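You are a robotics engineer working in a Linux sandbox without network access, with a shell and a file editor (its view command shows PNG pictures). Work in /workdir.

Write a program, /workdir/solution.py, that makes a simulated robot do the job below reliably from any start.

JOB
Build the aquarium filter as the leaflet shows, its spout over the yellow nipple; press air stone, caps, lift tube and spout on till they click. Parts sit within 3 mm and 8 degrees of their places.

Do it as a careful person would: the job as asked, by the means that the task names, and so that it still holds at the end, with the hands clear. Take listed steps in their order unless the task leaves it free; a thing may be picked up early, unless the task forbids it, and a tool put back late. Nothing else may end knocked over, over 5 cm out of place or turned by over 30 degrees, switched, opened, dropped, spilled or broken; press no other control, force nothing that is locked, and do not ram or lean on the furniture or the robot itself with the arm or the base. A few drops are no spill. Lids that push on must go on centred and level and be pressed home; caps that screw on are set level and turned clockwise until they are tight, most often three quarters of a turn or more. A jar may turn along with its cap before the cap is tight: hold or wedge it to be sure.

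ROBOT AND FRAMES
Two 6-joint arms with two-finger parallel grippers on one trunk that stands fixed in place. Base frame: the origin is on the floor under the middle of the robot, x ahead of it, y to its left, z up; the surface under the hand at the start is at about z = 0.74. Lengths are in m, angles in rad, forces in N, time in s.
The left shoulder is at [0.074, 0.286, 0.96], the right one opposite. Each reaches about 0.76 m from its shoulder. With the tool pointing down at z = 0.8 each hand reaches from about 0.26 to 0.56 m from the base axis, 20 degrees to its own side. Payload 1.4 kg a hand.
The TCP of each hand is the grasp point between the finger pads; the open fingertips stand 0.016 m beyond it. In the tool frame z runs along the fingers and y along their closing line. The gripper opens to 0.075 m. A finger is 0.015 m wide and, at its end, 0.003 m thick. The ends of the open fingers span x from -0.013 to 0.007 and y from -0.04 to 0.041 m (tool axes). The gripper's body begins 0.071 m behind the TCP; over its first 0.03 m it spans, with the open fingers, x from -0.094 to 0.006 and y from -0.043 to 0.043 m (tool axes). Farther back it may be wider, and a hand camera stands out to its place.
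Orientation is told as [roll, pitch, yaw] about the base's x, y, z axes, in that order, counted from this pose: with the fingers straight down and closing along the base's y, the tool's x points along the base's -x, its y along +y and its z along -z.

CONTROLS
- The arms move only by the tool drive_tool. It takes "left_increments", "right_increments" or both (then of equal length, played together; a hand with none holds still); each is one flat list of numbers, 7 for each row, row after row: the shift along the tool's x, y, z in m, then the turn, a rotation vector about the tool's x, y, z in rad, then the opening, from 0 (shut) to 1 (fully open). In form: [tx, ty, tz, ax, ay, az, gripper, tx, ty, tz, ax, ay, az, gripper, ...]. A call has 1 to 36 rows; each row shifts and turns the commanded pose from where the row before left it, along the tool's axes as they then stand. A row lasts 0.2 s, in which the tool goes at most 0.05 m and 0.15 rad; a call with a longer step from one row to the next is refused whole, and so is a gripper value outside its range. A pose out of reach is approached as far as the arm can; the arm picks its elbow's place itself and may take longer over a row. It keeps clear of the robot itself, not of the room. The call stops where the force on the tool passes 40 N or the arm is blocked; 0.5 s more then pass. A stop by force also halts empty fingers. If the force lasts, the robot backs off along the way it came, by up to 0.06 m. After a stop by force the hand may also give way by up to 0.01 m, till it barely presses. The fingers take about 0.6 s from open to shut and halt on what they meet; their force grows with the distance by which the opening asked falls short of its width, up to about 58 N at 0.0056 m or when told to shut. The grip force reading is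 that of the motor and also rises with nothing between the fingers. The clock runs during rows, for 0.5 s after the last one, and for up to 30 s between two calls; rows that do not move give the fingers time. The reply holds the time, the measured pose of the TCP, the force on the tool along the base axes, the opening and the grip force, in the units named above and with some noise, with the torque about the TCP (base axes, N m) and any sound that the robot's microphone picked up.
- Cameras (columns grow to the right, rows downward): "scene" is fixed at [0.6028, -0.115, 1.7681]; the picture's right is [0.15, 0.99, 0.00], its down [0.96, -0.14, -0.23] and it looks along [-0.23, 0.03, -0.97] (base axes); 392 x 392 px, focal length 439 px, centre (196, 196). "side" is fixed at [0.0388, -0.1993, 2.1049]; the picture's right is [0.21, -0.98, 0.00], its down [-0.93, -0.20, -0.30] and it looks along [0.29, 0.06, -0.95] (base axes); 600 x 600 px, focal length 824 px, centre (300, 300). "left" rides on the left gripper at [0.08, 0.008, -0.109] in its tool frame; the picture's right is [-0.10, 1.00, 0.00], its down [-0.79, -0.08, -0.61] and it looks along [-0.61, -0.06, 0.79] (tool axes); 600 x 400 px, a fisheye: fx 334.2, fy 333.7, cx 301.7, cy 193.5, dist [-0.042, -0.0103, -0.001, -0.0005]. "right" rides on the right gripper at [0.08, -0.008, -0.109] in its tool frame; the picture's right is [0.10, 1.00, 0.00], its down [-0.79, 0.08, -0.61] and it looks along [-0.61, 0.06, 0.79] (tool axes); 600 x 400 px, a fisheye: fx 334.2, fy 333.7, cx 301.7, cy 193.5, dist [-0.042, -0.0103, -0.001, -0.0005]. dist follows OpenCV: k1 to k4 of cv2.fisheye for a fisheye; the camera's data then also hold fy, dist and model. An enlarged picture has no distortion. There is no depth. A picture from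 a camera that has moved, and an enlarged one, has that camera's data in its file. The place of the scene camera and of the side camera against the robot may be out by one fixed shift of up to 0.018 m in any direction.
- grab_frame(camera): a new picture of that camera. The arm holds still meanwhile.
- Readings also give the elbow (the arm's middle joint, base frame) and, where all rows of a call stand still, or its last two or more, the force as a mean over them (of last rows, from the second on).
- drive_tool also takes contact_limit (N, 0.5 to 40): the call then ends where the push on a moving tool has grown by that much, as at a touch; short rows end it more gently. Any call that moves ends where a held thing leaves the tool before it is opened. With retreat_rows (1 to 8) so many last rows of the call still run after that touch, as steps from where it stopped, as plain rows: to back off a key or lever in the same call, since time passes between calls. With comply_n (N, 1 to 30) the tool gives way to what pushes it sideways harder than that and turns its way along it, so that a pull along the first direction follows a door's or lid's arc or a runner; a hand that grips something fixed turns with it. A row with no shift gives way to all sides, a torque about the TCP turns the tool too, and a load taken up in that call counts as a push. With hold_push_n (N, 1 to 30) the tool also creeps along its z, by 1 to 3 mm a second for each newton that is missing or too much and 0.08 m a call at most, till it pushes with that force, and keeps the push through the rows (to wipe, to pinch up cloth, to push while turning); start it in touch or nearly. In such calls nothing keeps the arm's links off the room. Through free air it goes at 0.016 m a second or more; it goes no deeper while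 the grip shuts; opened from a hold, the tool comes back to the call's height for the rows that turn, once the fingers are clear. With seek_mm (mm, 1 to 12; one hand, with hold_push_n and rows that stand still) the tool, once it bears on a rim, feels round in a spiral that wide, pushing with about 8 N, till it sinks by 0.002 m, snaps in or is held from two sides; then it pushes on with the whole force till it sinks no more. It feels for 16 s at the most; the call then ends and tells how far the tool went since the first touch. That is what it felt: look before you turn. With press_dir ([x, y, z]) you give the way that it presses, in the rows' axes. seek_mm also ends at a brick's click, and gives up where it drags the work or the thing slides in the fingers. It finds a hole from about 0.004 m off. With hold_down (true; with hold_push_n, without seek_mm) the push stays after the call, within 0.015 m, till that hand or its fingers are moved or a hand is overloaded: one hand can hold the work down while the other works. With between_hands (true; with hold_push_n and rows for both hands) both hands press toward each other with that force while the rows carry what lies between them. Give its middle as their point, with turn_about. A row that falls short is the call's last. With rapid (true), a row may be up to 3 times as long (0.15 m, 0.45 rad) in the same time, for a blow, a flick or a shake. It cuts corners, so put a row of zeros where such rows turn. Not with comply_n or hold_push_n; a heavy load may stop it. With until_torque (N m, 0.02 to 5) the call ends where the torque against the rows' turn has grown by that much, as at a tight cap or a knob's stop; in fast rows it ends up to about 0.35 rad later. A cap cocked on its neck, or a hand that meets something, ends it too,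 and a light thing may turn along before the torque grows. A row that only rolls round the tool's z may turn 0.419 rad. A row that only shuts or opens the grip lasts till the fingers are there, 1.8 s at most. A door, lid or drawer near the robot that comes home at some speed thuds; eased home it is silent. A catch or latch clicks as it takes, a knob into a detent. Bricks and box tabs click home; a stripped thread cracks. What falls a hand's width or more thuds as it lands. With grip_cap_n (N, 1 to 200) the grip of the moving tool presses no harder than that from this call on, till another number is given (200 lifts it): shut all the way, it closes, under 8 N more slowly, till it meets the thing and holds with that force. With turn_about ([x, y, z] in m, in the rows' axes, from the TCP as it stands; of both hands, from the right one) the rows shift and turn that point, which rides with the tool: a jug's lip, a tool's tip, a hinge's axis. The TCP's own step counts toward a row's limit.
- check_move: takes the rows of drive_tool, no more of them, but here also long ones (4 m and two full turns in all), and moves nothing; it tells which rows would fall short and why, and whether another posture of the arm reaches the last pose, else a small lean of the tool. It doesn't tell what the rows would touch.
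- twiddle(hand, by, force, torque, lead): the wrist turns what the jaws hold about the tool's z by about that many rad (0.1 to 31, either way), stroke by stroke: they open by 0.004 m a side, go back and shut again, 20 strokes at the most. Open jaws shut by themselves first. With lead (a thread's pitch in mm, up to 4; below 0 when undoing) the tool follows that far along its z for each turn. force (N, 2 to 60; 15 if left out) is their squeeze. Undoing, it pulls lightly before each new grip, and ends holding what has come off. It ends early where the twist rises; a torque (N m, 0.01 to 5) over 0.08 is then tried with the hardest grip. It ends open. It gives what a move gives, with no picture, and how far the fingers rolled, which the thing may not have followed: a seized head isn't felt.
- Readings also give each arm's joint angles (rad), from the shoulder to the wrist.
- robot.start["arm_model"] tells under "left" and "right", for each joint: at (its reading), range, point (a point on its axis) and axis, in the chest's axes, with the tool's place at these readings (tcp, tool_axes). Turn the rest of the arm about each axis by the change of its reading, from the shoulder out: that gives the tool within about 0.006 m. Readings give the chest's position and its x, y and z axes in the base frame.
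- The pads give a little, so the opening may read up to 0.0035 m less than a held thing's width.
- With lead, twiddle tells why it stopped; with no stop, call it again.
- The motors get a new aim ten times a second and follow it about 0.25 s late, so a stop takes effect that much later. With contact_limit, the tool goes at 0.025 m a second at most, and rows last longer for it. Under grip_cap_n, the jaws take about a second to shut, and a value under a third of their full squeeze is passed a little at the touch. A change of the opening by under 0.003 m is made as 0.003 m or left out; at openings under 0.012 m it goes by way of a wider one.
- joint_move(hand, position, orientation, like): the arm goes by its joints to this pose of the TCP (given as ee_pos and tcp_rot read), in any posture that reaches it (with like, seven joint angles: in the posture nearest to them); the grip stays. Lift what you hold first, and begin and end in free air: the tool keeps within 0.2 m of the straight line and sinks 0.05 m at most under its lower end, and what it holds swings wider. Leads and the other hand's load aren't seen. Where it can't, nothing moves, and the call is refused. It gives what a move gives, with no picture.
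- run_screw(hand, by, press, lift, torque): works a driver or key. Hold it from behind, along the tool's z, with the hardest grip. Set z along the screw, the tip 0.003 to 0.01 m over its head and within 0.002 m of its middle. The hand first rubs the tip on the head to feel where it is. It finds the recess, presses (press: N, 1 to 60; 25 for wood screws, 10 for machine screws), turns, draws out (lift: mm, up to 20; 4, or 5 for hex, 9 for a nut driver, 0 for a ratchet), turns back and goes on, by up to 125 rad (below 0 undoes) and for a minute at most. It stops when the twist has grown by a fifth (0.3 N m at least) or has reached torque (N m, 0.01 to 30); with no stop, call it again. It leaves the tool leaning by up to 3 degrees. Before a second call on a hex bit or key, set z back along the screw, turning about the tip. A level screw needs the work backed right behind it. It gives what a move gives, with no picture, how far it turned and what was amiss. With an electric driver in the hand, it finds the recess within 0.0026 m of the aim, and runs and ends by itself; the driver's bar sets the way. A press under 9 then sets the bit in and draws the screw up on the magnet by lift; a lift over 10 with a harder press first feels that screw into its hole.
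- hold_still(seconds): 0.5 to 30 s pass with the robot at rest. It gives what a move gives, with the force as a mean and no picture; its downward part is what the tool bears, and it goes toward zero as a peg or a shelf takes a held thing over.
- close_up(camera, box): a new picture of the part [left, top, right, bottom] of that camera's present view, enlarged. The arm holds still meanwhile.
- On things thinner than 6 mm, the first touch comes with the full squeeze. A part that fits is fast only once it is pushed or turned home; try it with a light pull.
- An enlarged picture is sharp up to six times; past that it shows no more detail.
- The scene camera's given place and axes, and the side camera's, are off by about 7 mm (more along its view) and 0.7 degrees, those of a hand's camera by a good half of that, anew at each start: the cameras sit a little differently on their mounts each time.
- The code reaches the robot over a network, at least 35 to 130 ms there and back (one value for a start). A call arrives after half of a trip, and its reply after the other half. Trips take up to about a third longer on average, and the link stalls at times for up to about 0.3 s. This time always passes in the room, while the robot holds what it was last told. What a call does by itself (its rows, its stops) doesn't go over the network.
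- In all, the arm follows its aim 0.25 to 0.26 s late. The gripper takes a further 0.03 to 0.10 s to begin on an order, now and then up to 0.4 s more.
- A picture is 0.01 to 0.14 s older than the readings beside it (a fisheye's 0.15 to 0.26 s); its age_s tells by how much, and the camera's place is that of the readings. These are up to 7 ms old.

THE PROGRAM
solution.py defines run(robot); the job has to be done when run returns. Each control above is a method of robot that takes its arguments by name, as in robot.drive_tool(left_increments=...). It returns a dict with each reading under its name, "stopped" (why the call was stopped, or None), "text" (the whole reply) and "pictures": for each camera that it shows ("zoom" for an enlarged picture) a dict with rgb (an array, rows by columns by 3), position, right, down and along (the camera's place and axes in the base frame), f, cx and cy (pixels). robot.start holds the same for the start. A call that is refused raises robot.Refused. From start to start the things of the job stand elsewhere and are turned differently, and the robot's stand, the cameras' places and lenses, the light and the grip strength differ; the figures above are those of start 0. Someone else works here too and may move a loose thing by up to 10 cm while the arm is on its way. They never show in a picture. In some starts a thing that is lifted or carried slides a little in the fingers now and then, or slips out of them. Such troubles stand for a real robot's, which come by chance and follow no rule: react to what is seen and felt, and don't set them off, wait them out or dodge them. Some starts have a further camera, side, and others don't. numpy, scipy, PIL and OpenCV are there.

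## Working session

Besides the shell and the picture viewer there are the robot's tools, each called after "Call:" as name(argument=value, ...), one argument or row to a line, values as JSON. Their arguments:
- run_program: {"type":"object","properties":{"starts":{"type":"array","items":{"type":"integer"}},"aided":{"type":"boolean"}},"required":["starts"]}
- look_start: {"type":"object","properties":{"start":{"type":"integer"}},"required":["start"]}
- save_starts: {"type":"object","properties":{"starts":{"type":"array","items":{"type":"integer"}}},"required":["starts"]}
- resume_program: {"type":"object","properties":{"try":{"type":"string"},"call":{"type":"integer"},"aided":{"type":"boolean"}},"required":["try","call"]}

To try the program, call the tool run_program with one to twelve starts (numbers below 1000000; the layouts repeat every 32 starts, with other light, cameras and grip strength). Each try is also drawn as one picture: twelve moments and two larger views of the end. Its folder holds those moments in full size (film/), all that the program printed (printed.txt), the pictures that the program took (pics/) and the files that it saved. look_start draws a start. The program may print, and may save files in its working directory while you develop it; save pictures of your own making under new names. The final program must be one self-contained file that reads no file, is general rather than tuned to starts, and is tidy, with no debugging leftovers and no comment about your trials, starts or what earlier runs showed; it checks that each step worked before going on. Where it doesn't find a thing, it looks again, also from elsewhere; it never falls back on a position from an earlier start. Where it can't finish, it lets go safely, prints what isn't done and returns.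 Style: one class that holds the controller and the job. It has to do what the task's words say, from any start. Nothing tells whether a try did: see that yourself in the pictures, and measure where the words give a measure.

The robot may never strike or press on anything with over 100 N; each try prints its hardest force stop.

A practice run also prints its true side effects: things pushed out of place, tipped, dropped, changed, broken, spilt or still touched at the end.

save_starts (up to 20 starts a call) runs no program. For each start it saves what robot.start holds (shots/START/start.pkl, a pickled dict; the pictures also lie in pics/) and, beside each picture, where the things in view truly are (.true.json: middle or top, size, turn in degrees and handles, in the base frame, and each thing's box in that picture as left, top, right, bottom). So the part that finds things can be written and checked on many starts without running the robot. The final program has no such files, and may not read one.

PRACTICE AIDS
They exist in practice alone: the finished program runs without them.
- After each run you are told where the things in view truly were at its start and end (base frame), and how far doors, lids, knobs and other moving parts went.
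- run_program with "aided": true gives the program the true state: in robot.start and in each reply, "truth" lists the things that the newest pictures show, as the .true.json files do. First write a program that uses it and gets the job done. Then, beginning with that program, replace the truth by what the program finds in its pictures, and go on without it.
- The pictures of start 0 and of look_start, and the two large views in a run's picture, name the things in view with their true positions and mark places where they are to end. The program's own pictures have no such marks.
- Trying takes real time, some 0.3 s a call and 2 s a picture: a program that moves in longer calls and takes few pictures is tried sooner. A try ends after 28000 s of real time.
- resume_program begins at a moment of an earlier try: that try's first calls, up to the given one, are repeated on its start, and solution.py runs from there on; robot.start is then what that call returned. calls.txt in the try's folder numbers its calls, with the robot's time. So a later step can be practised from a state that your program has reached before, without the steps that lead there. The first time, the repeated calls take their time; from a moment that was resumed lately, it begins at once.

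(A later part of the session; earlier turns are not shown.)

```bash
cd /workdir && cat src/30_parts.py src/35_job.py
```

```text
# ---------------------------------------------------------------- the parts

GREEN, BLUE, BLACK, YELLOW, CREAM, SKY, WHITE, CLEAR, GREY = range(9)
POST_SPACING, POST_TOP, PLATE_TOP = 60 * MM, 139 * MM, 21.3 * MM


def lathe(colour, profile, pose=np.eye(4), core=(0, 0)):
    """A turned body from its (radius, height) profile in mm; a core spreads it into a slab."""
    return Record(colour=colour, profile=np.array(profile) * MM, pose=pose,
                  core=np.array(core) * MM)


def bead(colour, radius, height):
    return lathe(colour, [(10.6, 0), (radius - 2, 0), (radius, 2), (radius, height - 2),
                          (radius - 2, height), (10.6, height), (8.6, height - 2), (8.6, 2)])


def post(side):
    return lathe(GREY, [(0, 21.3), (8, 21.3), (8, 134.3), (5.2, 139), (0, 139)],
                 shift(0, side * POST_SPACING, 0))


# Each part stands as it is built in, with its origin at its foot; nipple and nozzle point to -x.
# Its last body is the one by whose colour it is sought.
SHAPES = {
    'base': [lathe(BLACK, [(0, 0), (24, 0), (25, 1), (25, 20.3), (24, 21.3), (0, 21.3)],
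                   core=(15, 70)),
             post(1), post(-1),
             lathe(BLACK, [(0, 21.3), (10.5, 21.3), (10.5, 31.9), (9.1, 33.3), (2.1, 33.3),
                           (2.1, 42.4), (0, 42.4)]),
             lathe(YELLOW, [(0, 21.3), (7, 21.3), (7, 25.3), (3, 25.3), (3, 36), (1.8, 37.2),
                            (0, 37.2)], shift(-30 * MM, 0, 0))],
    'air stone': [lathe(WHITE, [(3.3, 0), (7, 0), (7, 10.5), (2.3, 10.5), (2.3, 1)]),
                  lathe(SKY, [(0, 10.5), (7.1, 10.5), (7.1, 26.7), (5.3, 28.5), (0, 28.5)])],
    'cup': [lathe(GREEN, [(8.6, 0), (28, 0), (28, 35.5), (26, 35.5), (24.5, 34), (24.5, 4),
                          (8.6, 4)])],
    'ring': [bead(CREAM, 23, 25)],
    'lid': [lathe(GREEN, [(8.6, 0), (24, 0), (24, 6), (28, 6), (28, 13.5), (8.6, 13.5)])],
    'black sponge': [bead(BLACK, 28, 35)],
    'blue sponge': [bead(BLUE, 28, 25)],
    'cap': [lathe(BLACK, [(8.3, 0), (13.2, 0), (13.2, 11.2), (11, 16.7), (0, 16.7), (0, 13),
                          (8.3, 13)])],
    'lift tube': [lathe(GREEN, [(12.3, 0), (16.8, 0), (16.8, 11.8), (10.8, 11.8), (10.8, 1.5)]),
                  lathe(CLEAR, [(11.5, 11.8), (12.5, 11.8), (12.5, 145), (11.5, 145)])],
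    'spout': [lathe(GREEN, [(8, 10), (10.4, 10), (10.4, 35.8), (8, 35.8)],
                    frame(ry(-np.pi / 2), (0, 0, 26 * MM))),
              lathe(GREEN, [(14.4, 0), (16.2, 0), (16.2, 34.2), (10.8, 42), (0, 42), (0, 14),
                            (12.9, 14), (12.9, 1.5)])],
}


def middle_of(body):
    return moved(body.pose, (body.profile[:, 1].min() + body.profile[:, 1].max()) / 2 * UP)


def round_about(body, radius, step):
    """Directions round a lathe body, about a step apart, and the centre that each starts from."""
    count = int(min(max(2 * np.pi * radius / step, 8), 120))
    angles = (np.arange(count) + 0.5) * 2 * np.pi / count
    ways = np.column_stack([np.cos(angles), np.sin(angles)])
    centres = np.sign(ways) * body.core
    if body.core.any():
        for way in np.array([(1, 0), (-1, 0), (0, 1), (0, -1)]):
            along = way[::-1] * body.core
            spread = np.linspace(-1, 1, int(min(max(2 * norm(along) / step, 2), 60)))[:, None]
            ways = np.vstack([ways, way + 0 * spread])
            centres = np.vstack([centres, way * body.core + spread * along])
    return ways, centres


def surface(shape, step):
    """Points all over a shape."""
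    points = []
    for body in shape:
        for a, b in zip(body.profile, np.roll(body.profile, -1, 0)):
            for radius, z in np.linspace(a, b, int(norm(b - a) / step) + 1, endpoint=False):
                ways, centres = round_about(body, radius, step)
                ring = np.column_stack([centres + radius * ways, np.full(len(ways), z)])
                points.append(moved(body.pose, ring))
    return np.vstack(points)


def lathe_hides(body, points, eye):
    """Which of the points a lathe body hides from the eye, all in the body's frame."""
    ray = eye - points
    if body.core.any():
        high = np.append(body.core + 0.85 * body.profile[:, 0].max(), body.profile[:, 1].max() - MM)
        a, b = (high * (-1, -1, 0) - points) / ray, (high - points) / ray
        return np.maximum(np.minimum(a, b).max(1), 0) < np.maximum(a, b).min(1)
    radius, z = body.profile.T
    grow, rise = (np.roll(body.profile, -1, 0) - body.profile).T
    climb = np.where(abs(ray[:, 2:]) < 1e-7, 1e-7, ray[:, 2:])
    t0, t1 = (z - points[:, 2:]) / climb, np.where(abs(rise) < 1e-6, 1e-6, rise) / climb
    x0, y0 = points[:, :1] + t0 * ray[:, :1], points[:, 1:2] + t0 * ray[:, 1:2]
    x1, y1 = t1 * ray[:, :1], t1 * ray[:, 1:2]
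    a = x1 * x1 + y1 * y1 - grow * grow + 1e-18
    b = x0 * x1 + y0 * y1 - radius * grow
    square = b * b - a * (x0 * x0 + y0 * y0 - radius * radius)
    root = np.sqrt(np.maximum(square, 0))
    hit = np.zeros(square.shape, bool)
    for s in ((-b - root) / a, (-b + root) / a):
        hit |= (square > 0) & (abs(s - 0.5) <= 0.5) & (abs(t0 + s * t1 - 0.5) < 0.5)
    return hit.any(1)


def shape_hides(shape, pose, points, eye):
    hidden = np.zeros(len(points), bool)
    for body in shape:
        back = inverse(pose @ body.pose)
        local, origin = moved(back, points), moved(back, eye)
        low, high = body.profile.min(0), body.profile.max(0)
        middle = (low[1] + high[1]) / 2 * UP - origin
        ahead = (local - origin) @ middle / norm(local - origin, axis=1)
        size = np.hypot(high[0] + norm(body.core), (high[1] - low[1]) / 2)
        near = ~hidden & (middle @ middle - ahead ** 2 < size ** 2)
        if near.any():
            hidden[near] = lathe_hides(body, local[near], origin)
    return hidden


EDGE_POINT = np.dtype([('at', float, 3), ('along', float, 3), ('out', float, 3),
                       ('outline', bool), ('colour', int)])


def edge_points(body, centres, ways, radius, z, along, normal, outline):
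    edges = np.zeros(len(ways), EDGE_POINT)
    edges['at'][:, :2], edges['at'][:, 2] = centres + radius * ways, z
    edges['out'][:, :2], edges['out'][:, 2] = normal[0] * ways, normal[1]
    edges['along'], edges['outline'], edges['colour'] = along, outline, body.colour
    return edges


def lathe_edges(body, eye, step):
    """The rims and the flanks of a lathe body that face the eye."""
    eye = moved(inverse(body.pose), eye)
    sides = np.roll(body.profile, -1, 0) - body.profile
    normals = sides[:, ::-1] * (1, -1) / norm(sides, axis=1)[:, None]
    found = []
    for i, (radius, z) in enumerate(body.profile):
        before, after = normals[i - 1], normals[i]
        if radius > 0:
            ways, centres = round_about(body, radius, step)
            outward = ((eye[:2] - centres) * ways).sum(1) - radius
            first, second = (n[0] * outward + n[1] * (eye[2] - z) > 0 for n in (before, after))
            keep = first | second if sides[i - 1] @ after > 0 else first & second
            along = ways[keep] @ np.array([[0, 1, 0], [-1, 0, 0]])
            found.append(edge_points(body, centres[keep], ways[keep], radius, z, along,
                                     (before + after) / norm(before + after),
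                                     (first != second)[keep]))
        count = int(min(norm(sides[i]) / step + 0.6, 50))
        if after[0] > 0.1 and count and not body.core.any():
            graze = (radius - after[1] / after[0] * (eye[2] - z)) / (norm(eye[:2]) + 1e-9)
            line = body.profile[i] + np.outer((np.arange(count) + 0.5) / count, sides[i])
            for sign in (1, -1) if abs(graze) < 1 else ():
                way = rz(np.arctan2(eye[1], eye[0]) + sign * np.arccos(graze))[:2, 0]
                found.append(edge_points(body, 0, np.tile(way, (count, 1)), line[:, :1], line[:, 1],
                                         np.append(-after[1] * way, after[0]), after, True))
    return moved_edges(body.pose, np.concatenate(found, dtype=EDGE_POINT))


def moved_edges(pose, edges):
    edges = edges.copy()
    edges['at'] = moved(pose, edges['at'])
    for field in ('along', 'out'):
        edges[field] = edges[field] @ pose[:3, :3].T
    return edges


def shape_edges(shape, eye, step):
    """The edges of a shape that it does not hide itself, in its own frame."""
    edges = np.concatenate([lathe_edges(body, eye, step) for body in shape], dtype=EDGE_POINT)
    edges = edges[~shape_hides(shape, np.eye(4), edges['at'] + 0.2 * MM * edges['out'], eye)]
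    across = np.cross(edges['at'] - eye, edges['along'])
    sign = np.where((across * edges['out']).sum(1) < 0, -1, 1)
    edges['out'] = across * (sign / (norm(across, axis=1) + 1e-12))[:, None]
    outline = np.flatnonzero(edges['outline'])
    behind = eye + 4 * (edges['at'] + 0.6 * MM * edges['out'] - eye)[outline]
    edges['outline'][outline] = ~shape_hides(shape, np.eye(4), behind, eye)
    return edges


# ---------------------------------------------------------------- the leaflet's steps

def step_of(sides, seat, entry, holds, squeeze, clicks=False):
    """In mm: the height of the part's foot when seated and when it first meets what it goes
    on, and the (height, width) pairs at which it can be held."""
    return Record(sides=sides, seat=seat * MM, entry=entry * MM, depth=(entry - seat) * MM,
                  holds=np.array(holds) * MM, squeeze=squeeze, clicks=clicks)


MIDDLE, POSTS = (0,), (1, -1)
STEPS = {
    'air stone': step_of(MIDDLE, 35, 42.4, [(20, 14), (14, 14)], 30, clicks=True),
    'cup': step_of(POSTS, 22, 139, [(26, 56)], 20),
    'ring': step_of(POSTS, 26, 139, [(17, 46)], 20),
    'lid': step_of(POSTS, 52, 139, [(10, 56)], 20),
    'black sponge': step_of(POSTS, 66, 139, [(23, 56)], None),
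    'blue sponge': step_of(POSTS, 101, 139, [(15, 56)], None),
    'cap': step_of(POSTS, 127.6, 139, [(8.5, 26.4)], 30, clicks=True),
    'lift tube': step_of(MIDDLE, 22.5, 63.5, [(128, 25), (100, 25), (65, 25), (30, 25)], 40,
                         clicks=True),
    'spout': step_of(MIDDLE, 154, 167.5, [(26, 32.4)], 40, clicks=True),
}
SKIN = {kind: surface(shape, 6 * MM) for kind, shape in SHAPES.items()}
HEIGHT = {kind: skin[:, 2].max() for kind, skin in SKIN.items()}

# The room that the leaflet's stand takes behind the filter's base.
LEAFLET = np.array([(x, y, z) for x, z in ((0.157, 0), (0.311, 0.267), (0.325, 0.267), (0.325, 0))
                    for y in (-0.21, 0.21)])
SPINS = np.array([frame(rz(angle)) for angle in np.radians(np.arange(0, 360, 15))])
HOVER = 0.045
SQUASH = 4.5 * MM
FULL_PRESS = 34
ATTEMPTS = 9
SEATED_SPREAD = (MM, MM, 2.5 * MM, 0.02, 0.02, 0.05)
GAPES = (18 * MM, 10 * MM)
GRIP_TILTS = np.radians([*range(0, 360, 6), -51, -52.5, -55.5, -57])
GRIP_DEPTHS = {0: 0.0, 6: 0.15, 10: 0.4, 12.5: 0.7, 14.5: 1.1, 16.5: 2.0}


def pinches_of(kind):
    """Where the pads can take a part: a frame whose y is their closing line, a width and a cost."""
    pinches = [(shift(0, 0, height), width, 0.3 * i)
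               for i, (height, width) in enumerate(STEPS[kind].holds)]
    square = (np.pi / 2, -np.pi / 2)
    if kind == 'spout':
        middle, width, _ = pinches[0]
        pinches += [(middle @ frame(rz(angle)), width, 0) for angle in (0.5, -0.5, np.pi)]
        for angle in square:
            pinches += [(middle @ frame(rz(angle), (-9.8 * MM, 0, 0)), 52 * MM, 0.3),
                        (middle @ frame(rx(angle), (-27 * MM, 0, 0)), 20.8 * MM, 1.2),
                        (frame(rz(angle), (0, 0, 6 * MM)), width, 1)]
    if kind in ('air stone', 'spout'):
        pinches += [(frame(rx(angle), HEIGHT[kind] / 2 * UP), HEIGHT[kind], 1) for angle in square]
    return pinches


def grips_of(kind):
    """The ways to hold a part: the tool's poses in the part's frame, the width and a cost.

    A round part may be spun about its axis in any of them; the spout's nozzle fixes the spin.
    """
    grips, spins = [], SPINS[:1] if kind == 'spout' else SPINS
    for pinch, width, cost in pinches_of(kind):
        corners = np.vstack(gripper_corners(min(width + GAPES[0], WIDEST)))
        corners = corners[ConvexHull(corners).vertices]
        for tilt, depth in itertools.product(GRIP_TILTS, GRIP_DEPTHS):
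            pose = pinch @ frame(ry(tilt) @ FINGERS_DOWN) @ shift(0, 0, -depth * MM)
            own = moved(inverse(pose), SKIN[kind])
            if finger_distance(width, own).min() > -MM and body_distance(own).min() > 5 * MM:
                grips.append(Record(poses=spins @ pose, width=width, corners=corners,
                                    cost=cost + GRIP_DEPTHS[depth]))
    return grips


def hand_room(hand, q, tool, opening, world):
    """The least distance of a hand and its forearm from the obstacles, up to 3 cm."""
    local = (tool[:3, :3].T @ (world.points - tool[:3, 3]).T).T
    x, y, z = abs(local - (0.005, 0, -0.092)).T - world.pads
    near = (x < 0.13) & (y < 0.09) & (z < 0.14)
    gaps = np.minimum(finger_distance(opening, local[near]), body_distance(local[near]))
    room = (gaps - world.pads[near]).min(initial=0.03)
    joints = chain(hand, q)[2]
    tall = world.points[:, 2] + world.pads > joints[2:5, 2].min() - 0.08
    for a, b in zip(joints[2:4], joints[3:5]) if room > 0 else ():
        gaps = segment_distance(a, b, world.points[tall]) - world.pads[tall] - 0.05
        room = gaps.min(initial=room)
    return room


def part_room(kind, pose, world):
    """The least distance of the cylinder round a part from the obstacles."""
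    local = moved(inverse(pose), world.points)
    aside = norm(local[:, :2], axis=1) - norm(SKIN[kind][:, :2], axis=1).max()
    beyond = abs(local[:, 2] - HEIGHT[kind] / 2) - HEIGHT[kind] / 2
    return (np.maximum(aside, beyond) - world.pads).min()


def free_height(tool, corners):
    """How far the lowest of a tool's corners is above the table; for one pose or for many."""
    return (tool[..., 2, :3] @ corners.T).min(-1) + tool[..., 2, 3] - TABLE


def strain(q):
    """How awkward a posture is; infinite where the arm cannot take it."""
    room = joint_room(q)
    cost = 0.06 / np.maximum(room, 0.01) + 0.15 * q[..., 4] ** 2 + 0.08 * q[..., 5] ** 2
    return np.where(room > 0.03, cost + 4 * np.maximum(1.1 - q[..., 2], 0) ** 2, np.inf)


def press_limit(hand, q, point):
    """The hardest downward push at a point for which the command can still lead the joints."""
    lead = -point_jacobian(hand, q, point)[2] / STIFFNESS
    room = np.where(lead > 0, JOINT_HIGH - q, q - JOINT_LOW)
    return min(FULL_PRESS, 0.6 / norm(lead @ chain(hand, q)[1]), *(room / (abs(lead) + 1e-6)))


def move_floors(sites):
    """Each hand and grip with the least that it can cost at the sites, the cheapest first."""
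    own = np.array([grip.cost for grip in GRIPS[sites[0].kind]])
    return sorted((floor, hand, index) for hand in SIDE
                  for index, floor in enumerate(own + sum(site.least[hand] for site in sites)))


def rests_of(kind):
    """The ways in which a part can rest: pose, turns worth telling apart, and likelihood."""
    turns = {'base': 48, 'spout': 24}.get(kind, 1)
    slim = kind in ('air stone', 'lift tube', 'spout')
    ways = [(np.eye(3), turns, 0.9 if slim else 1)]
    if kind in ('air stone', 'cup', 'lid', 'cap', 'spout'):
        ways.append((ry(np.pi), turns, 0.9))
    if kind == 'spout':
        ways += [(ry(np.pi / 2) @ rz(side * (np.pi / 2 + 0.175)), 24, 1) for side in (1, -1)]
    elif kind == 'lift tube':
        ways.append((ry(np.pi / 2 + 0.032), 90, 1))
    elif kind not in ('base', 'lid'):
        ways.append((ry(np.pi / 2), 16, 1 if slim else 0.85))
    return [(frame(turn, (TABLE - (SKIN[kind] @ turn[2]).min()) * UP
                   - (1, 1, 0) * turn[:, 2] * HEIGHT[kind] / 2), *rest) for turn, *rest in ways]


def resting_spread(pose, doubt, turn):
    """How far a resting part may be off its pose; one on its side may also have rolled."""
    tilt = 0.002 if abs(pose[2, 2]) > 0.9 else 0.03
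    return doubt, doubt, 0.2 * MM + 0.02 * tilt, tilt, tilt, turn


def spun_like(kind, pose, other):
    """A part's pose, spun about its axis to be most like another, if the part is round."""
    turn = pose[:3, :3].T @ other[:3, :3]
    angle = np.arctan2(turn[1, 0] - turn[0, 1], turn[0, 0] + turn[1, 1])
    return pose if kind == 'spout' else pose @ frame(rz(angle))


def rest_poses(kind, place):
    """The poses in which a part may be put down at a place, to be taken anew."""
    return [frame(rz(angle), place * (1, 1, 0)) @ rest for rest, count, _ in RESTS[kind]
            if abs(rest[2, 2]) < 0.5 or rest[2, 2] > 0 and kind not in ('air stone', 'lift tube')
            for angle in np.arange(min(count, 8)) * np.pi / 4]


GRIPS = {kind: grips_of(kind) for kind in STEPS}
RESTS = {kind: rests_of(kind) for kind in SHAPES}


# Where a hand looks from: x, y (to its own side), height, heading, forward tilt and side lean.
SURVEY = [(0.28, 0.24, 0.28, -0.2, -0.1, 0.0), (0.46, 0.30, 0.25, -0.4, 0.5, 0.3),
          (0.48, 0.32, 0.20, -1.7, 0.1, 0.4), (0.40, 0.18, 0.24, -1.3, 0.4, -0.1),
          (0.38, 0.08, 0.23, 0.7, 0.1, -0.2), (0.30, 0.04, 0.24, -0.4, 0.3, 0.0),
          (0.28, 0.20, 0.14, -0.3, 0.6, -0.2)]
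```

```bash
cd /workdir && cat src/40_vision.py src/50_estimate.py
```

```text
# ---------------------------------------------------------------- pictures

# Each colour's range of log(green / red), log(blue / green) and brightness, with the table as
# white, and how softly each of the three ends.
PALETTE = np.float32([
    [(0.28, -0.62, -9.0), (9.0, -0.09, 9.0), (0.14, 0.07, 1.0)],
    [(0.30, 0.35, -9.0), (9.0, 9.0, 9.0), (0.15, 0.10, 1.0)],
    [(-0.14, -0.20, -9.0), (0.38, 0.24, 0.45), (0.10, 0.08, 0.25)],
    [(-0.35, -9.0, 0.25), (-0.05, -0.70, 9.0), (0.06, 0.30, 0.10)],
    [(-0.12, -0.28, 0.30), (0.00, -0.025, 9.0), (0.04, 0.03, 0.20)],
    [(0.15, 0.10, 0.30), (1.10, 0.36, 9.0), (0.12, 0.08, 0.15)],
    [(-0.08, -0.07, 0.40), (0.10, 0.07, 9.0), (0.06, 0.05, 0.20)],
    [(0.09, -0.20, 0.42), (0.40, -0.015, 9.0), (0.06, 0.04, 0.20)],
    [(-0.05, -0.08, -9.0), (0.50, 0.22, 0.60), (0.08, 0.06, 0.25)]])
GOOD_MATCH, POOR_MATCH, GOOD_RATING = 0.4, 0.25, 0.22
CELL = 3 * MM
GROUND = np.stack(np.broadcast_arrays(np.arange(0.15, 0.9, CELL)[:, None],
                                      np.arange(-0.62, 0.62, CELL), TABLE), -1)


def make_view(picture):
    u, _, v = np.linalg.svd(np.column_stack([picture['right'], picture['down'], picture['along']]))
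    return Record(rgb=np.float32(picture['rgb']), pose=frame(u @ v, picture['position']),
                  focal=np.array([picture['f'], picture.get('fy', picture['f'])], float),
                  centre=np.array([picture['cx'], picture['cy']]) - 0.5, lens=picture.get('dist'),
                  fits={})


def bent(lens, angle):
    s = angle * angle
    return angle * (1 + s * (lens[0] + s * (lens[1] + s * (lens[2] + s * lens[3]))))


def project(view, points):
    """Pixels of points that are given in the camera's frame."""
    if view.lens is None:
        return points[..., :2] / np.maximum(points[..., 2:], MM) * view.focal + view.centre
    radius = norm(points[..., :2], axis=-1, keepdims=True) + 1e-12
    angle = np.minimum(np.arctan2(radius, points[..., 2:]), 1.5)
    return points[..., :2] * bent(view.lens, angle) / radius * view.focal + view.centre


def pixels_of(view, points):
    return project(view, moved(inverse(view.pose), points))


def ground_point(view, pixels, height):
    """Where the rays of pixels come down to a height over the table."""
    flat = (pixels - view.centre) / view.focal
    radius = norm(flat, axis=-1, keepdims=True) + 1e-12
    angles = np.linspace(0, 1.5, 200)
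    angle = (np.arctan(radius) if view.lens is None
             else np.interp(radius, bent(view.lens, angles), angles))
    ray = np.concatenate([flat / radius * np.sin(angle), np.cos(angle)], -1) @ view.pose[:3, :3].T
    drop = np.minimum(ray[..., 2:], -0.01)
    return view.pose[:3, 3] + ray * (TABLE + height - view.pose[2, 3]) / drop


def in_picture(view, pixels, margin=4):
    size = np.array(view.rgb.shape[1::-1])
    return ((pixels > margin) & (pixels < size - 1 - margin)).all(-1)


def sample(image, pixels):
    return cv2.remap(image, np.float32(pixels), None, cv2.INTER_LINEAR,
                     borderMode=cv2.BORDER_REPLICATE)


def edge_lines(view, seen, edges):
    """Pixels and outward normals of edge points, for their part's pose in the camera's frame."""
    points = moved(seen, edges['at'])
    pixels = project(view, points)
    along, out = (project(view, points + 1e-4 * edges[field] @ seen[:3, :3].T) - pixels
                  for field in ('along', 'out'))
    normals = along[:, ::-1] * (1, -1) / (norm(along, axis=1)[:, None] + 1e-12)
    return pixels, normals * np.where((normals * out).sum(1) < 0, -1, 1)[:, None]


def cross_sections(image, pixels, normals, reach):
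    """The colours along each normal, from -reach to reach pixels."""
    lines = pixels[:, None] + np.arange(-reach, reach + 1.0)[:, None] * normals[:, None]
    aside = (normals[:, ::-1] * (1.2, -1.2))[:, None]
    return (sample(image, lines - aside) + sample(image, lines) + sample(image, lines + aside)) / 3


def table_colour(view):
    """The commonest pale colour where the table should be."""
    pixels = pixels_of(view, GROUND[40:160:2, 90:-90:2])
    colours = sample(view.rgb, pixels)[in_picture(view, pixels)] + 1
    pale = colours[colours.min(1) > 0.68 * colours.max(1)]
    pale = pale[pale.mean(1) > 0.65 * np.percentile(pale.mean(1), 90)]
    return np.median(pale, 0) - 1


def colour_traits(rgb):
    soft = cv2.GaussianBlur(rgb, (0, 0), 0.9)
    red, green, blue = cv2.split(soft + 0.1)
    return cv2.merge([np.log(green / red), np.log(blue / green), soft.max(2)])


def likeness(traits, colours):
    """How well traits suit colours, from 0 to 1."""
    low, high, soft = np.moveaxis(PALETTE[colours], -2, 0)
    inside = np.minimum(traits - low, high - traits) / soft
    least = np.minimum(np.minimum(inside[..., 0], inside[..., 1]), inside[..., 2])
    return np.clip(least + 0.5, 0, 1)


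def outline_scores(view, poses, edges, gap, most=90):
    """How well the picture shows the outline at each of the poses, to within the gap."""
    edges = edges[edges['outline']]
    edges = edges[::len(edges) // most + 1]
    seen = np.float32(inverse(view.pose) @ poses)
    inner, outer = (project(view, np.float32(edges['at'] + side * gap * edges['out'])
                            @ seen[:, :3, :3].transpose(0, 2, 1) + seen[:, None, :3, 3])
                    for side in (-1, 1))
    contrast = np.minimum(norm(sample(view.rgb, inner) - sample(view.rgb, outer), axis=2) / 0.3, 1)
    within, beyond = (likeness(sample(view.traits, pixels), edges['colour'])
                      for pixels in (inner, outer))
    return ((0.1 + 0.9 * within) * contrast * (1 - 0.6 * beyond)).mean(1)


def nearest_edges(view, edges, pixels, normals, width):
    """For each edge point: how far off the picture's edge is, how clear, and its colour's fit."""
    reach = int(2 * width + 3)
    colours = cross_sections(view.rgb, pixels, normals, reach)
    change = norm(gaussian_filter1d(colours, 0.9, axis=1, order=1, mode='nearest'), axis=2)
    before, here, after = change[:, :-2], change[:, 1:-1], change[:, 2:]
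    peak = (here > before) & (here >= after)
    offset = np.arange(1 - reach, reach) + np.where(
        peak, (before - after) / (2 * (before - 2 * here + after) - 1e-9), 0)
    grain = 0.012 + 0.02 * colours[:, 1:-1].mean(2)
    clear = peak * (here ** 2 / (here ** 2 + grain ** 2)) ** 2 * np.exp(-(offset / width) ** 2 / 2)
    inner = pixels[:, None] + (offset[..., None] - 2.2) * normals[:, None]
    suits = likeness(sample(view.traits, inner), edges['colour'][:, None])
    best = np.arange(len(edges)), (clear * (0.25 + suits)).argmax(1)
    return offset[best], clear[best], suits[best]


def fit_edges(view, pose, edges, hold, doubt):
    """Moves a part's pose, on a tether, till its edges lie on the picture's.

    The fit tells what the edges alone say: gain @ twist = want, for a twist of the pose 'seen'.
    """
    start = seen = inverse(view.pose) @ pose
    scale = view.focal[0] / norm(moved(seen, edges['at'].mean(0)))
    fine = max(1.0, 0.25 * MM * scale)
    for width in [*np.geomspace(max(doubt * scale, 1.5 * fine), fine, 7), fine, fine]:
        pixels, normals = edge_lines(view, seen, edges)
        offset, clear, suits = nearest_edges(view, edges, pixels, normals, width)
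        nearby = project(view, moved(seen, edges['at'] + 1e-5 * np.eye(3)[:, None]))
        pull = ((nearby - pixels) * normals).sum(2).T / 1e-5
        slope = np.column_stack([pull, np.cross(edges['at'], pull), edges['outline']])
        weight = clear * (0.3 + 0.7 * suits) * np.where(edges['outline'], 1, 0.4) / width ** 2
        normal, right = slope.T @ (weight[:, None] * slope), slope.T @ (weight * offset)
        halo = normal[:6, 6] / (normal[6, 6] + 0.3 ** -2)
        normal, right = normal[:6, :6] - np.outer(halo, normal[6, :6]), right[:6] - halo * right[6]
        step = np.linalg.solve(normal + hold, right - hold @ untwist(inverse(start) @ seen))
        seen = seen @ twist(step)
    floor = np.linalg.inv(tether(np.eye(4), [0.1 * MM + 0.1 / scale] * 3 + [0.002] * 3,
                                 edges['at'].mean(0)))
    soften = np.linalg.inv(np.eye(6) + normal @ floor)
    gain = np.linalg.cholesky(soften @ normal + 1e-3 * np.eye(6)).T
    want = np.linalg.solve(gain.T, soften @ (right - normal @ step))
    beyond = likeness(sample(view.traits, (pixels + 3 * fine * normals)[None]), edges['colour'])[0]
    matches, outline = clear * (0.3 + 0.7 * suits), edges['outline']
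    rating = ((clear * (0.1 + 0.9 * suits) * (1 - 0.6 * beyond))[outline].mean()
              * (0.85 + 0.3 * (clear[~outline] - 0.4).sum() / outline.sum()))
    return Record(pose=view.pose @ seen, seen=seen, gain=gain, want=want, rating=rating,
                  match=matches[outline].mean())


def colour_spots(views, kind):
    """Places over the table that have a part's colour in about its size, the plainest first."""
    body = SHAPES[kind][-1]
    ground = GROUND + moved(RESTS[kind][-1][0], middle_of(body))[2] * UP - TABLE * UP
    own, pale, count = 0, 0, 0.01
    for view in views:
        pixels = pixels_of(view, ground)
        inside, traits = in_picture(view, pixels), sample(view.traits, pixels)
        own += inside * likeness(traits, body.colour)
        pale += inside * likeness(traits, WHITE)
        count += inside
    size = body.profile[:, 0].max() / CELL
    near, far = (cv2.GaussianBlur(own / count, (0, 0), scale * size) for scale in (0.7, 1.6))
    spots = (near - far) * (cv2.blur(pale / count, (45, 45)) > 0.1)
    peaks = (spots > 0.05) & (spots == cv2.dilate(spots, np.ones((9, 9))))
    return ground[peaks][np.argsort(-spots[peaks])]


def edges_of(view, kind, pose, pixels=4):
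    eye = moved(inverse(pose), view.pose[:3, 3])
    return shape_edges(SHAPES[kind], eye, pixels * norm(eye) / view.focal[0])


def best_of(view, kind, grids, gap):
    """From grids of equally turned poses, the best pose of each of the three best grids."""
    trials = []
    for poses in grids:
        scores = outline_scores(view, poses, edges_of(view, kind, poses[len(poses) // 2]), gap, 60)
        trials.append(Record(cost=-scores.max(), pose=poses[scores.argmax()]))
    return [trial.pose for trial in sorted(trials, key=COST)[:3] if trial.cost < -0.1]


def likely_poses(view, kind, spot):
    """For each way to rest, the poses near a spot that suit the view best, and its likelihood."""
    found, body = [], SHAPES[kind][-1]
    step = min(body.profile[:, 0].max() / 4, 3 * MM)
    for rest, turns, likelihood in RESTS[kind]:
        grids = []
        for angle in np.arange(turns) * 2 * np.pi / turns:
            pose = frame(rz(angle)) @ rest
            pose[:2, 3] += (spot - moved(pose, middle_of(body)))[:2]
            grids.append(nudged(pose, rz(angle).T[:2], (20 if kind == 'lift tube' else 5, 5), step))
        found += [(pose, likelihood) for pose in best_of(view, kind, grids, 0.9 * step)]
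    return found


def fits_of(views, things):
    return [view.fits[id(thing)] for view in views for thing in things if id(thing) in view.fits]


def support(view, *things):
    """How well a view shows things just where the estimate has them; NaN if they are hidden."""
    fits = fits_of([view], things)
    matches = [fit.match * (1 if fit.strain < 40 else 0.35) for fit in fits]
    return np.average(matches, weights=[fit.share for fit in fits]) if fits else np.nan


def mean_rating(fits):
    return sum(fit.rating * fit.share for fit in fits) / (sum(fit.share for fit in fits) + 0.2)

class FilterBuilder:
    """The controller and the job."""

    def __init__(self, robot):
        self.robot = robot
        self.values, self.sightings = np.zeros(0), []
        self.prior = self.posterior = Record(values=self.values, weight=np.zeros((0, 0)))
        self.errors = {
            camera: self.unknown(np.diag((ARM_SPREAD if camera in SIDE else CAMERA_SPREAD) ** -2))
            for camera in {*robot.start['pictures'], *SIDE}}
        self.fixed_cameras = sorted(set(self.errors) - set(SIDE))
        self.arms = {hand: Record(aim=read_joints(robot.start, hand), order=WIDEST, slack=None,
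                                  heading=np.zeros(6), push=0.0,
                                  lag=np.array([FRICTION_LAG, -FRICTION_LAG])) for hand in SIDE}
        self.cameras, self.registered = {}, set()
        self.things, self.placed = [], {}
        self.base, self.leaflet = Record(kind='base'), None
        self.clicks = self.thuds = 0
        self.note(robot.start)

    # ------------------------------------------------------------ the estimate

    def unknown(self, weight):
        """Adds unknowns that are expected to be zero with this weight; returns their index."""
        zeros = np.zeros(len(weight))
        self.values = np.append(self.values, zeros)
        self.prior, self.posterior = (
            Record(values=np.append(known.values, zeros), weight=block_diag(known.weight, weight),
                   factor=None) for known in (self.prior, self.posterior))
        return np.arange(len(self.values) - len(weight), len(self.values))

    def arm_mount(self, hand):
        return shift(*ROOT[hand]) @ twist(self.values[self.errors[hand][:6]]) @ shift(*-ROOT[hand])

    def stance(self, hand):
        """What decides an arm's true pose just now."""
        arm = self.arms[hand]
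        if arm.slack is None:
            arm.slack = self.unknown(np.eye(6) / (0.0012 + 0.01 * max(1 - arm.q[2], 0)) ** 2)
        causes = error_causes(hand, arm.q, arm.heading, arm.push)
        return Record(hand=hand, q=arm.q + causes @ USUAL_ERRORS, values=None,
                      causes=np.hstack([causes, np.eye(6)]),
                      index=np.append(self.errors[hand][:30], arm.slack))

    def true_tool(self, stance):
        """The tool's true pose in a stance, and how it moves with each unknown."""
        if stance.values is not self.values:
            q = stance.q + stance.causes @ self.values[stance.index[6:]]
            tool, axes, points = chain(stance.hand, q)
            mount = self.arm_mount(stance.hand)
            joints = adjoint(mount) @ np.hstack([np.cross(points, axes), axes]).T
            root = adjoint(shift(*ROOT[stance.hand])) @ twist_slope(self.values[stance.index[:6]])
            stance.slope = np.hstack([root, joints @ stance.causes])
            stance.pose, stance.values = mount @ tool, self.values
        return stance.pose, stance.slope, stance.index

    def locate(self, link, carrier=None):
        """The pose of a camera or a part: in the room, on a hand in some stance, or on the base."""
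        pose = link.pose @ twist(self.values[link.index])
        own = adjoint(link.pose) @ twist_slope(self.values[link.index])
        if carrier is None:
            return pose, own, link.index
        outer, slope, index = (self.true_tool if hasattr(carrier, 'hand') else self.locate)(carrier)
        return outer @ pose, np.hstack([slope, adjoint(outer) @ own]), np.append(index, link.index)

    def relation(self, camera, part):
        """A part's pose in a camera's frame, and its own twist for each unknown that bears on it."""
        camera, camera_slope, camera_index = self.locate(*camera)
        part, part_slope, part_index = self.locate(*part)
        slope = adjoint(inverse(part)) @ np.hstack([part_slope, -camera_slope])
        return inverse(camera) @ part, slope, np.append(part_index, camera_index)

    def misfit(self, sighting):
        seen, slope, index = self.relation(sighting.camera, sighting.part)
        fit = sighting.fit
        return fit.want - fit.gain @ untwist(inverse(fit.seen) @ seen), fit.gain @ slope, index

    def uncertainty(self, view, thing):
        """The covariance of a thing's own twist, as seen from a view."""
        _, slope, index = self.relation((view.link, view.stance), self.anchor(thing))
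        known = self.posterior
        known.factor = known.factor or cho_factor(known.weight, check_finite=False)
        slopes = np.zeros((len(self.values), 6))
        np.add.at(slopes, index, slope.T)
        return slopes.T @ cho_solve(known.factor, slopes, check_finite=False)

    def solve(self, tolerances=(1e4, 300, 40, 15)):
        """Brings all unknowns into line with all sightings, discounting those that disagree."""
        for tolerance in tolerances:
            normal = self.prior.weight.copy()
            right = normal @ (self.prior.values - self.values)
            for sighting in self.sightings:
                miss, slope, index = self.misfit(sighting)
                weight = 1 / (1 + miss @ miss / tolerance)
                np.add.at(normal, np.ix_(index, index), weight * slope.T @ slope)
                np.add.at(right, index, weight * slope.T @ miss)
            factor = cho_factor(normal, check_finite=False)
            self.values = self.values + cho_solve(factor, right, check_finite=False)
            self.posterior = Record(values=self.values, weight=normal, factor=factor)

    def sum_up(self):
        """Folds the sightings so far into the prior, which keeps the solving quick."""
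        self.prior, self.sightings = self.posterior, []

    def tool(self, hand):
        return self.true_tool(self.stance(hand))[0]

    def anchor(self, thing):
        if thing.hand:
            return thing.link, self.stance(thing.hand)
        return thing.link, self.base.link if thing.built else None

    def pose(self, thing):
        return self.locate(*self.anchor(thing))[0]

    def expect(self, thing, pose, spread, hand=None, built=False):
        """From now on the thing is near this pose; in a hand, the spread is in the tool's axes."""
        if hand or built:
            pose = inverse(self.tool(hand) if hand else self.pose(self.base)) @ pose
        weight = tether(pose, spread, np.zeros(3) if hand else None)
        thing.link = Record(pose=pose, index=self.unknown(weight))
        thing.hand, thing.built = hand, built

    def add_thing(self, kind, pose):
        thing = self.base if kind == 'base' else Record(kind=kind)
        self.lay(thing, pose)
        self.things.append(thing)
        if thing is self.base and not self.leaflet:
            corners = moved(pose, LEAFLET)
            face = np.linspace(np.linspace(*corners[:2], 30), np.linspace(*corners[2:4], 30), 40)
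            foot = np.linspace(corners[:2], corners[6:], 20)
            self.leaflet = Record(planes=hull_planes(corners) - (0, 0, 0, 3 * MM),
                                  points=np.vstack([*face, *foot]))
        return thing

    def lay(self, thing, pose, doubt=0.02):
        self.expect(thing, pose, resting_spread(pose, doubt, 8 * doubt))

    def skin(self, thing):
        return moved(self.pose(thing), SKIN[thing.kind])

    def others(self, thing):
        return [other for other in self.things if other is not thing]

    def loose(self):
        return [thing for thing in self.others(self.base) if not thing.built]

    def assembly(self):
        return [thing for thing in self.things if thing.built or thing is self.base]

    def held(self, hand):
        return next((thing for thing in self.things if thing.hand == hand), None)
```

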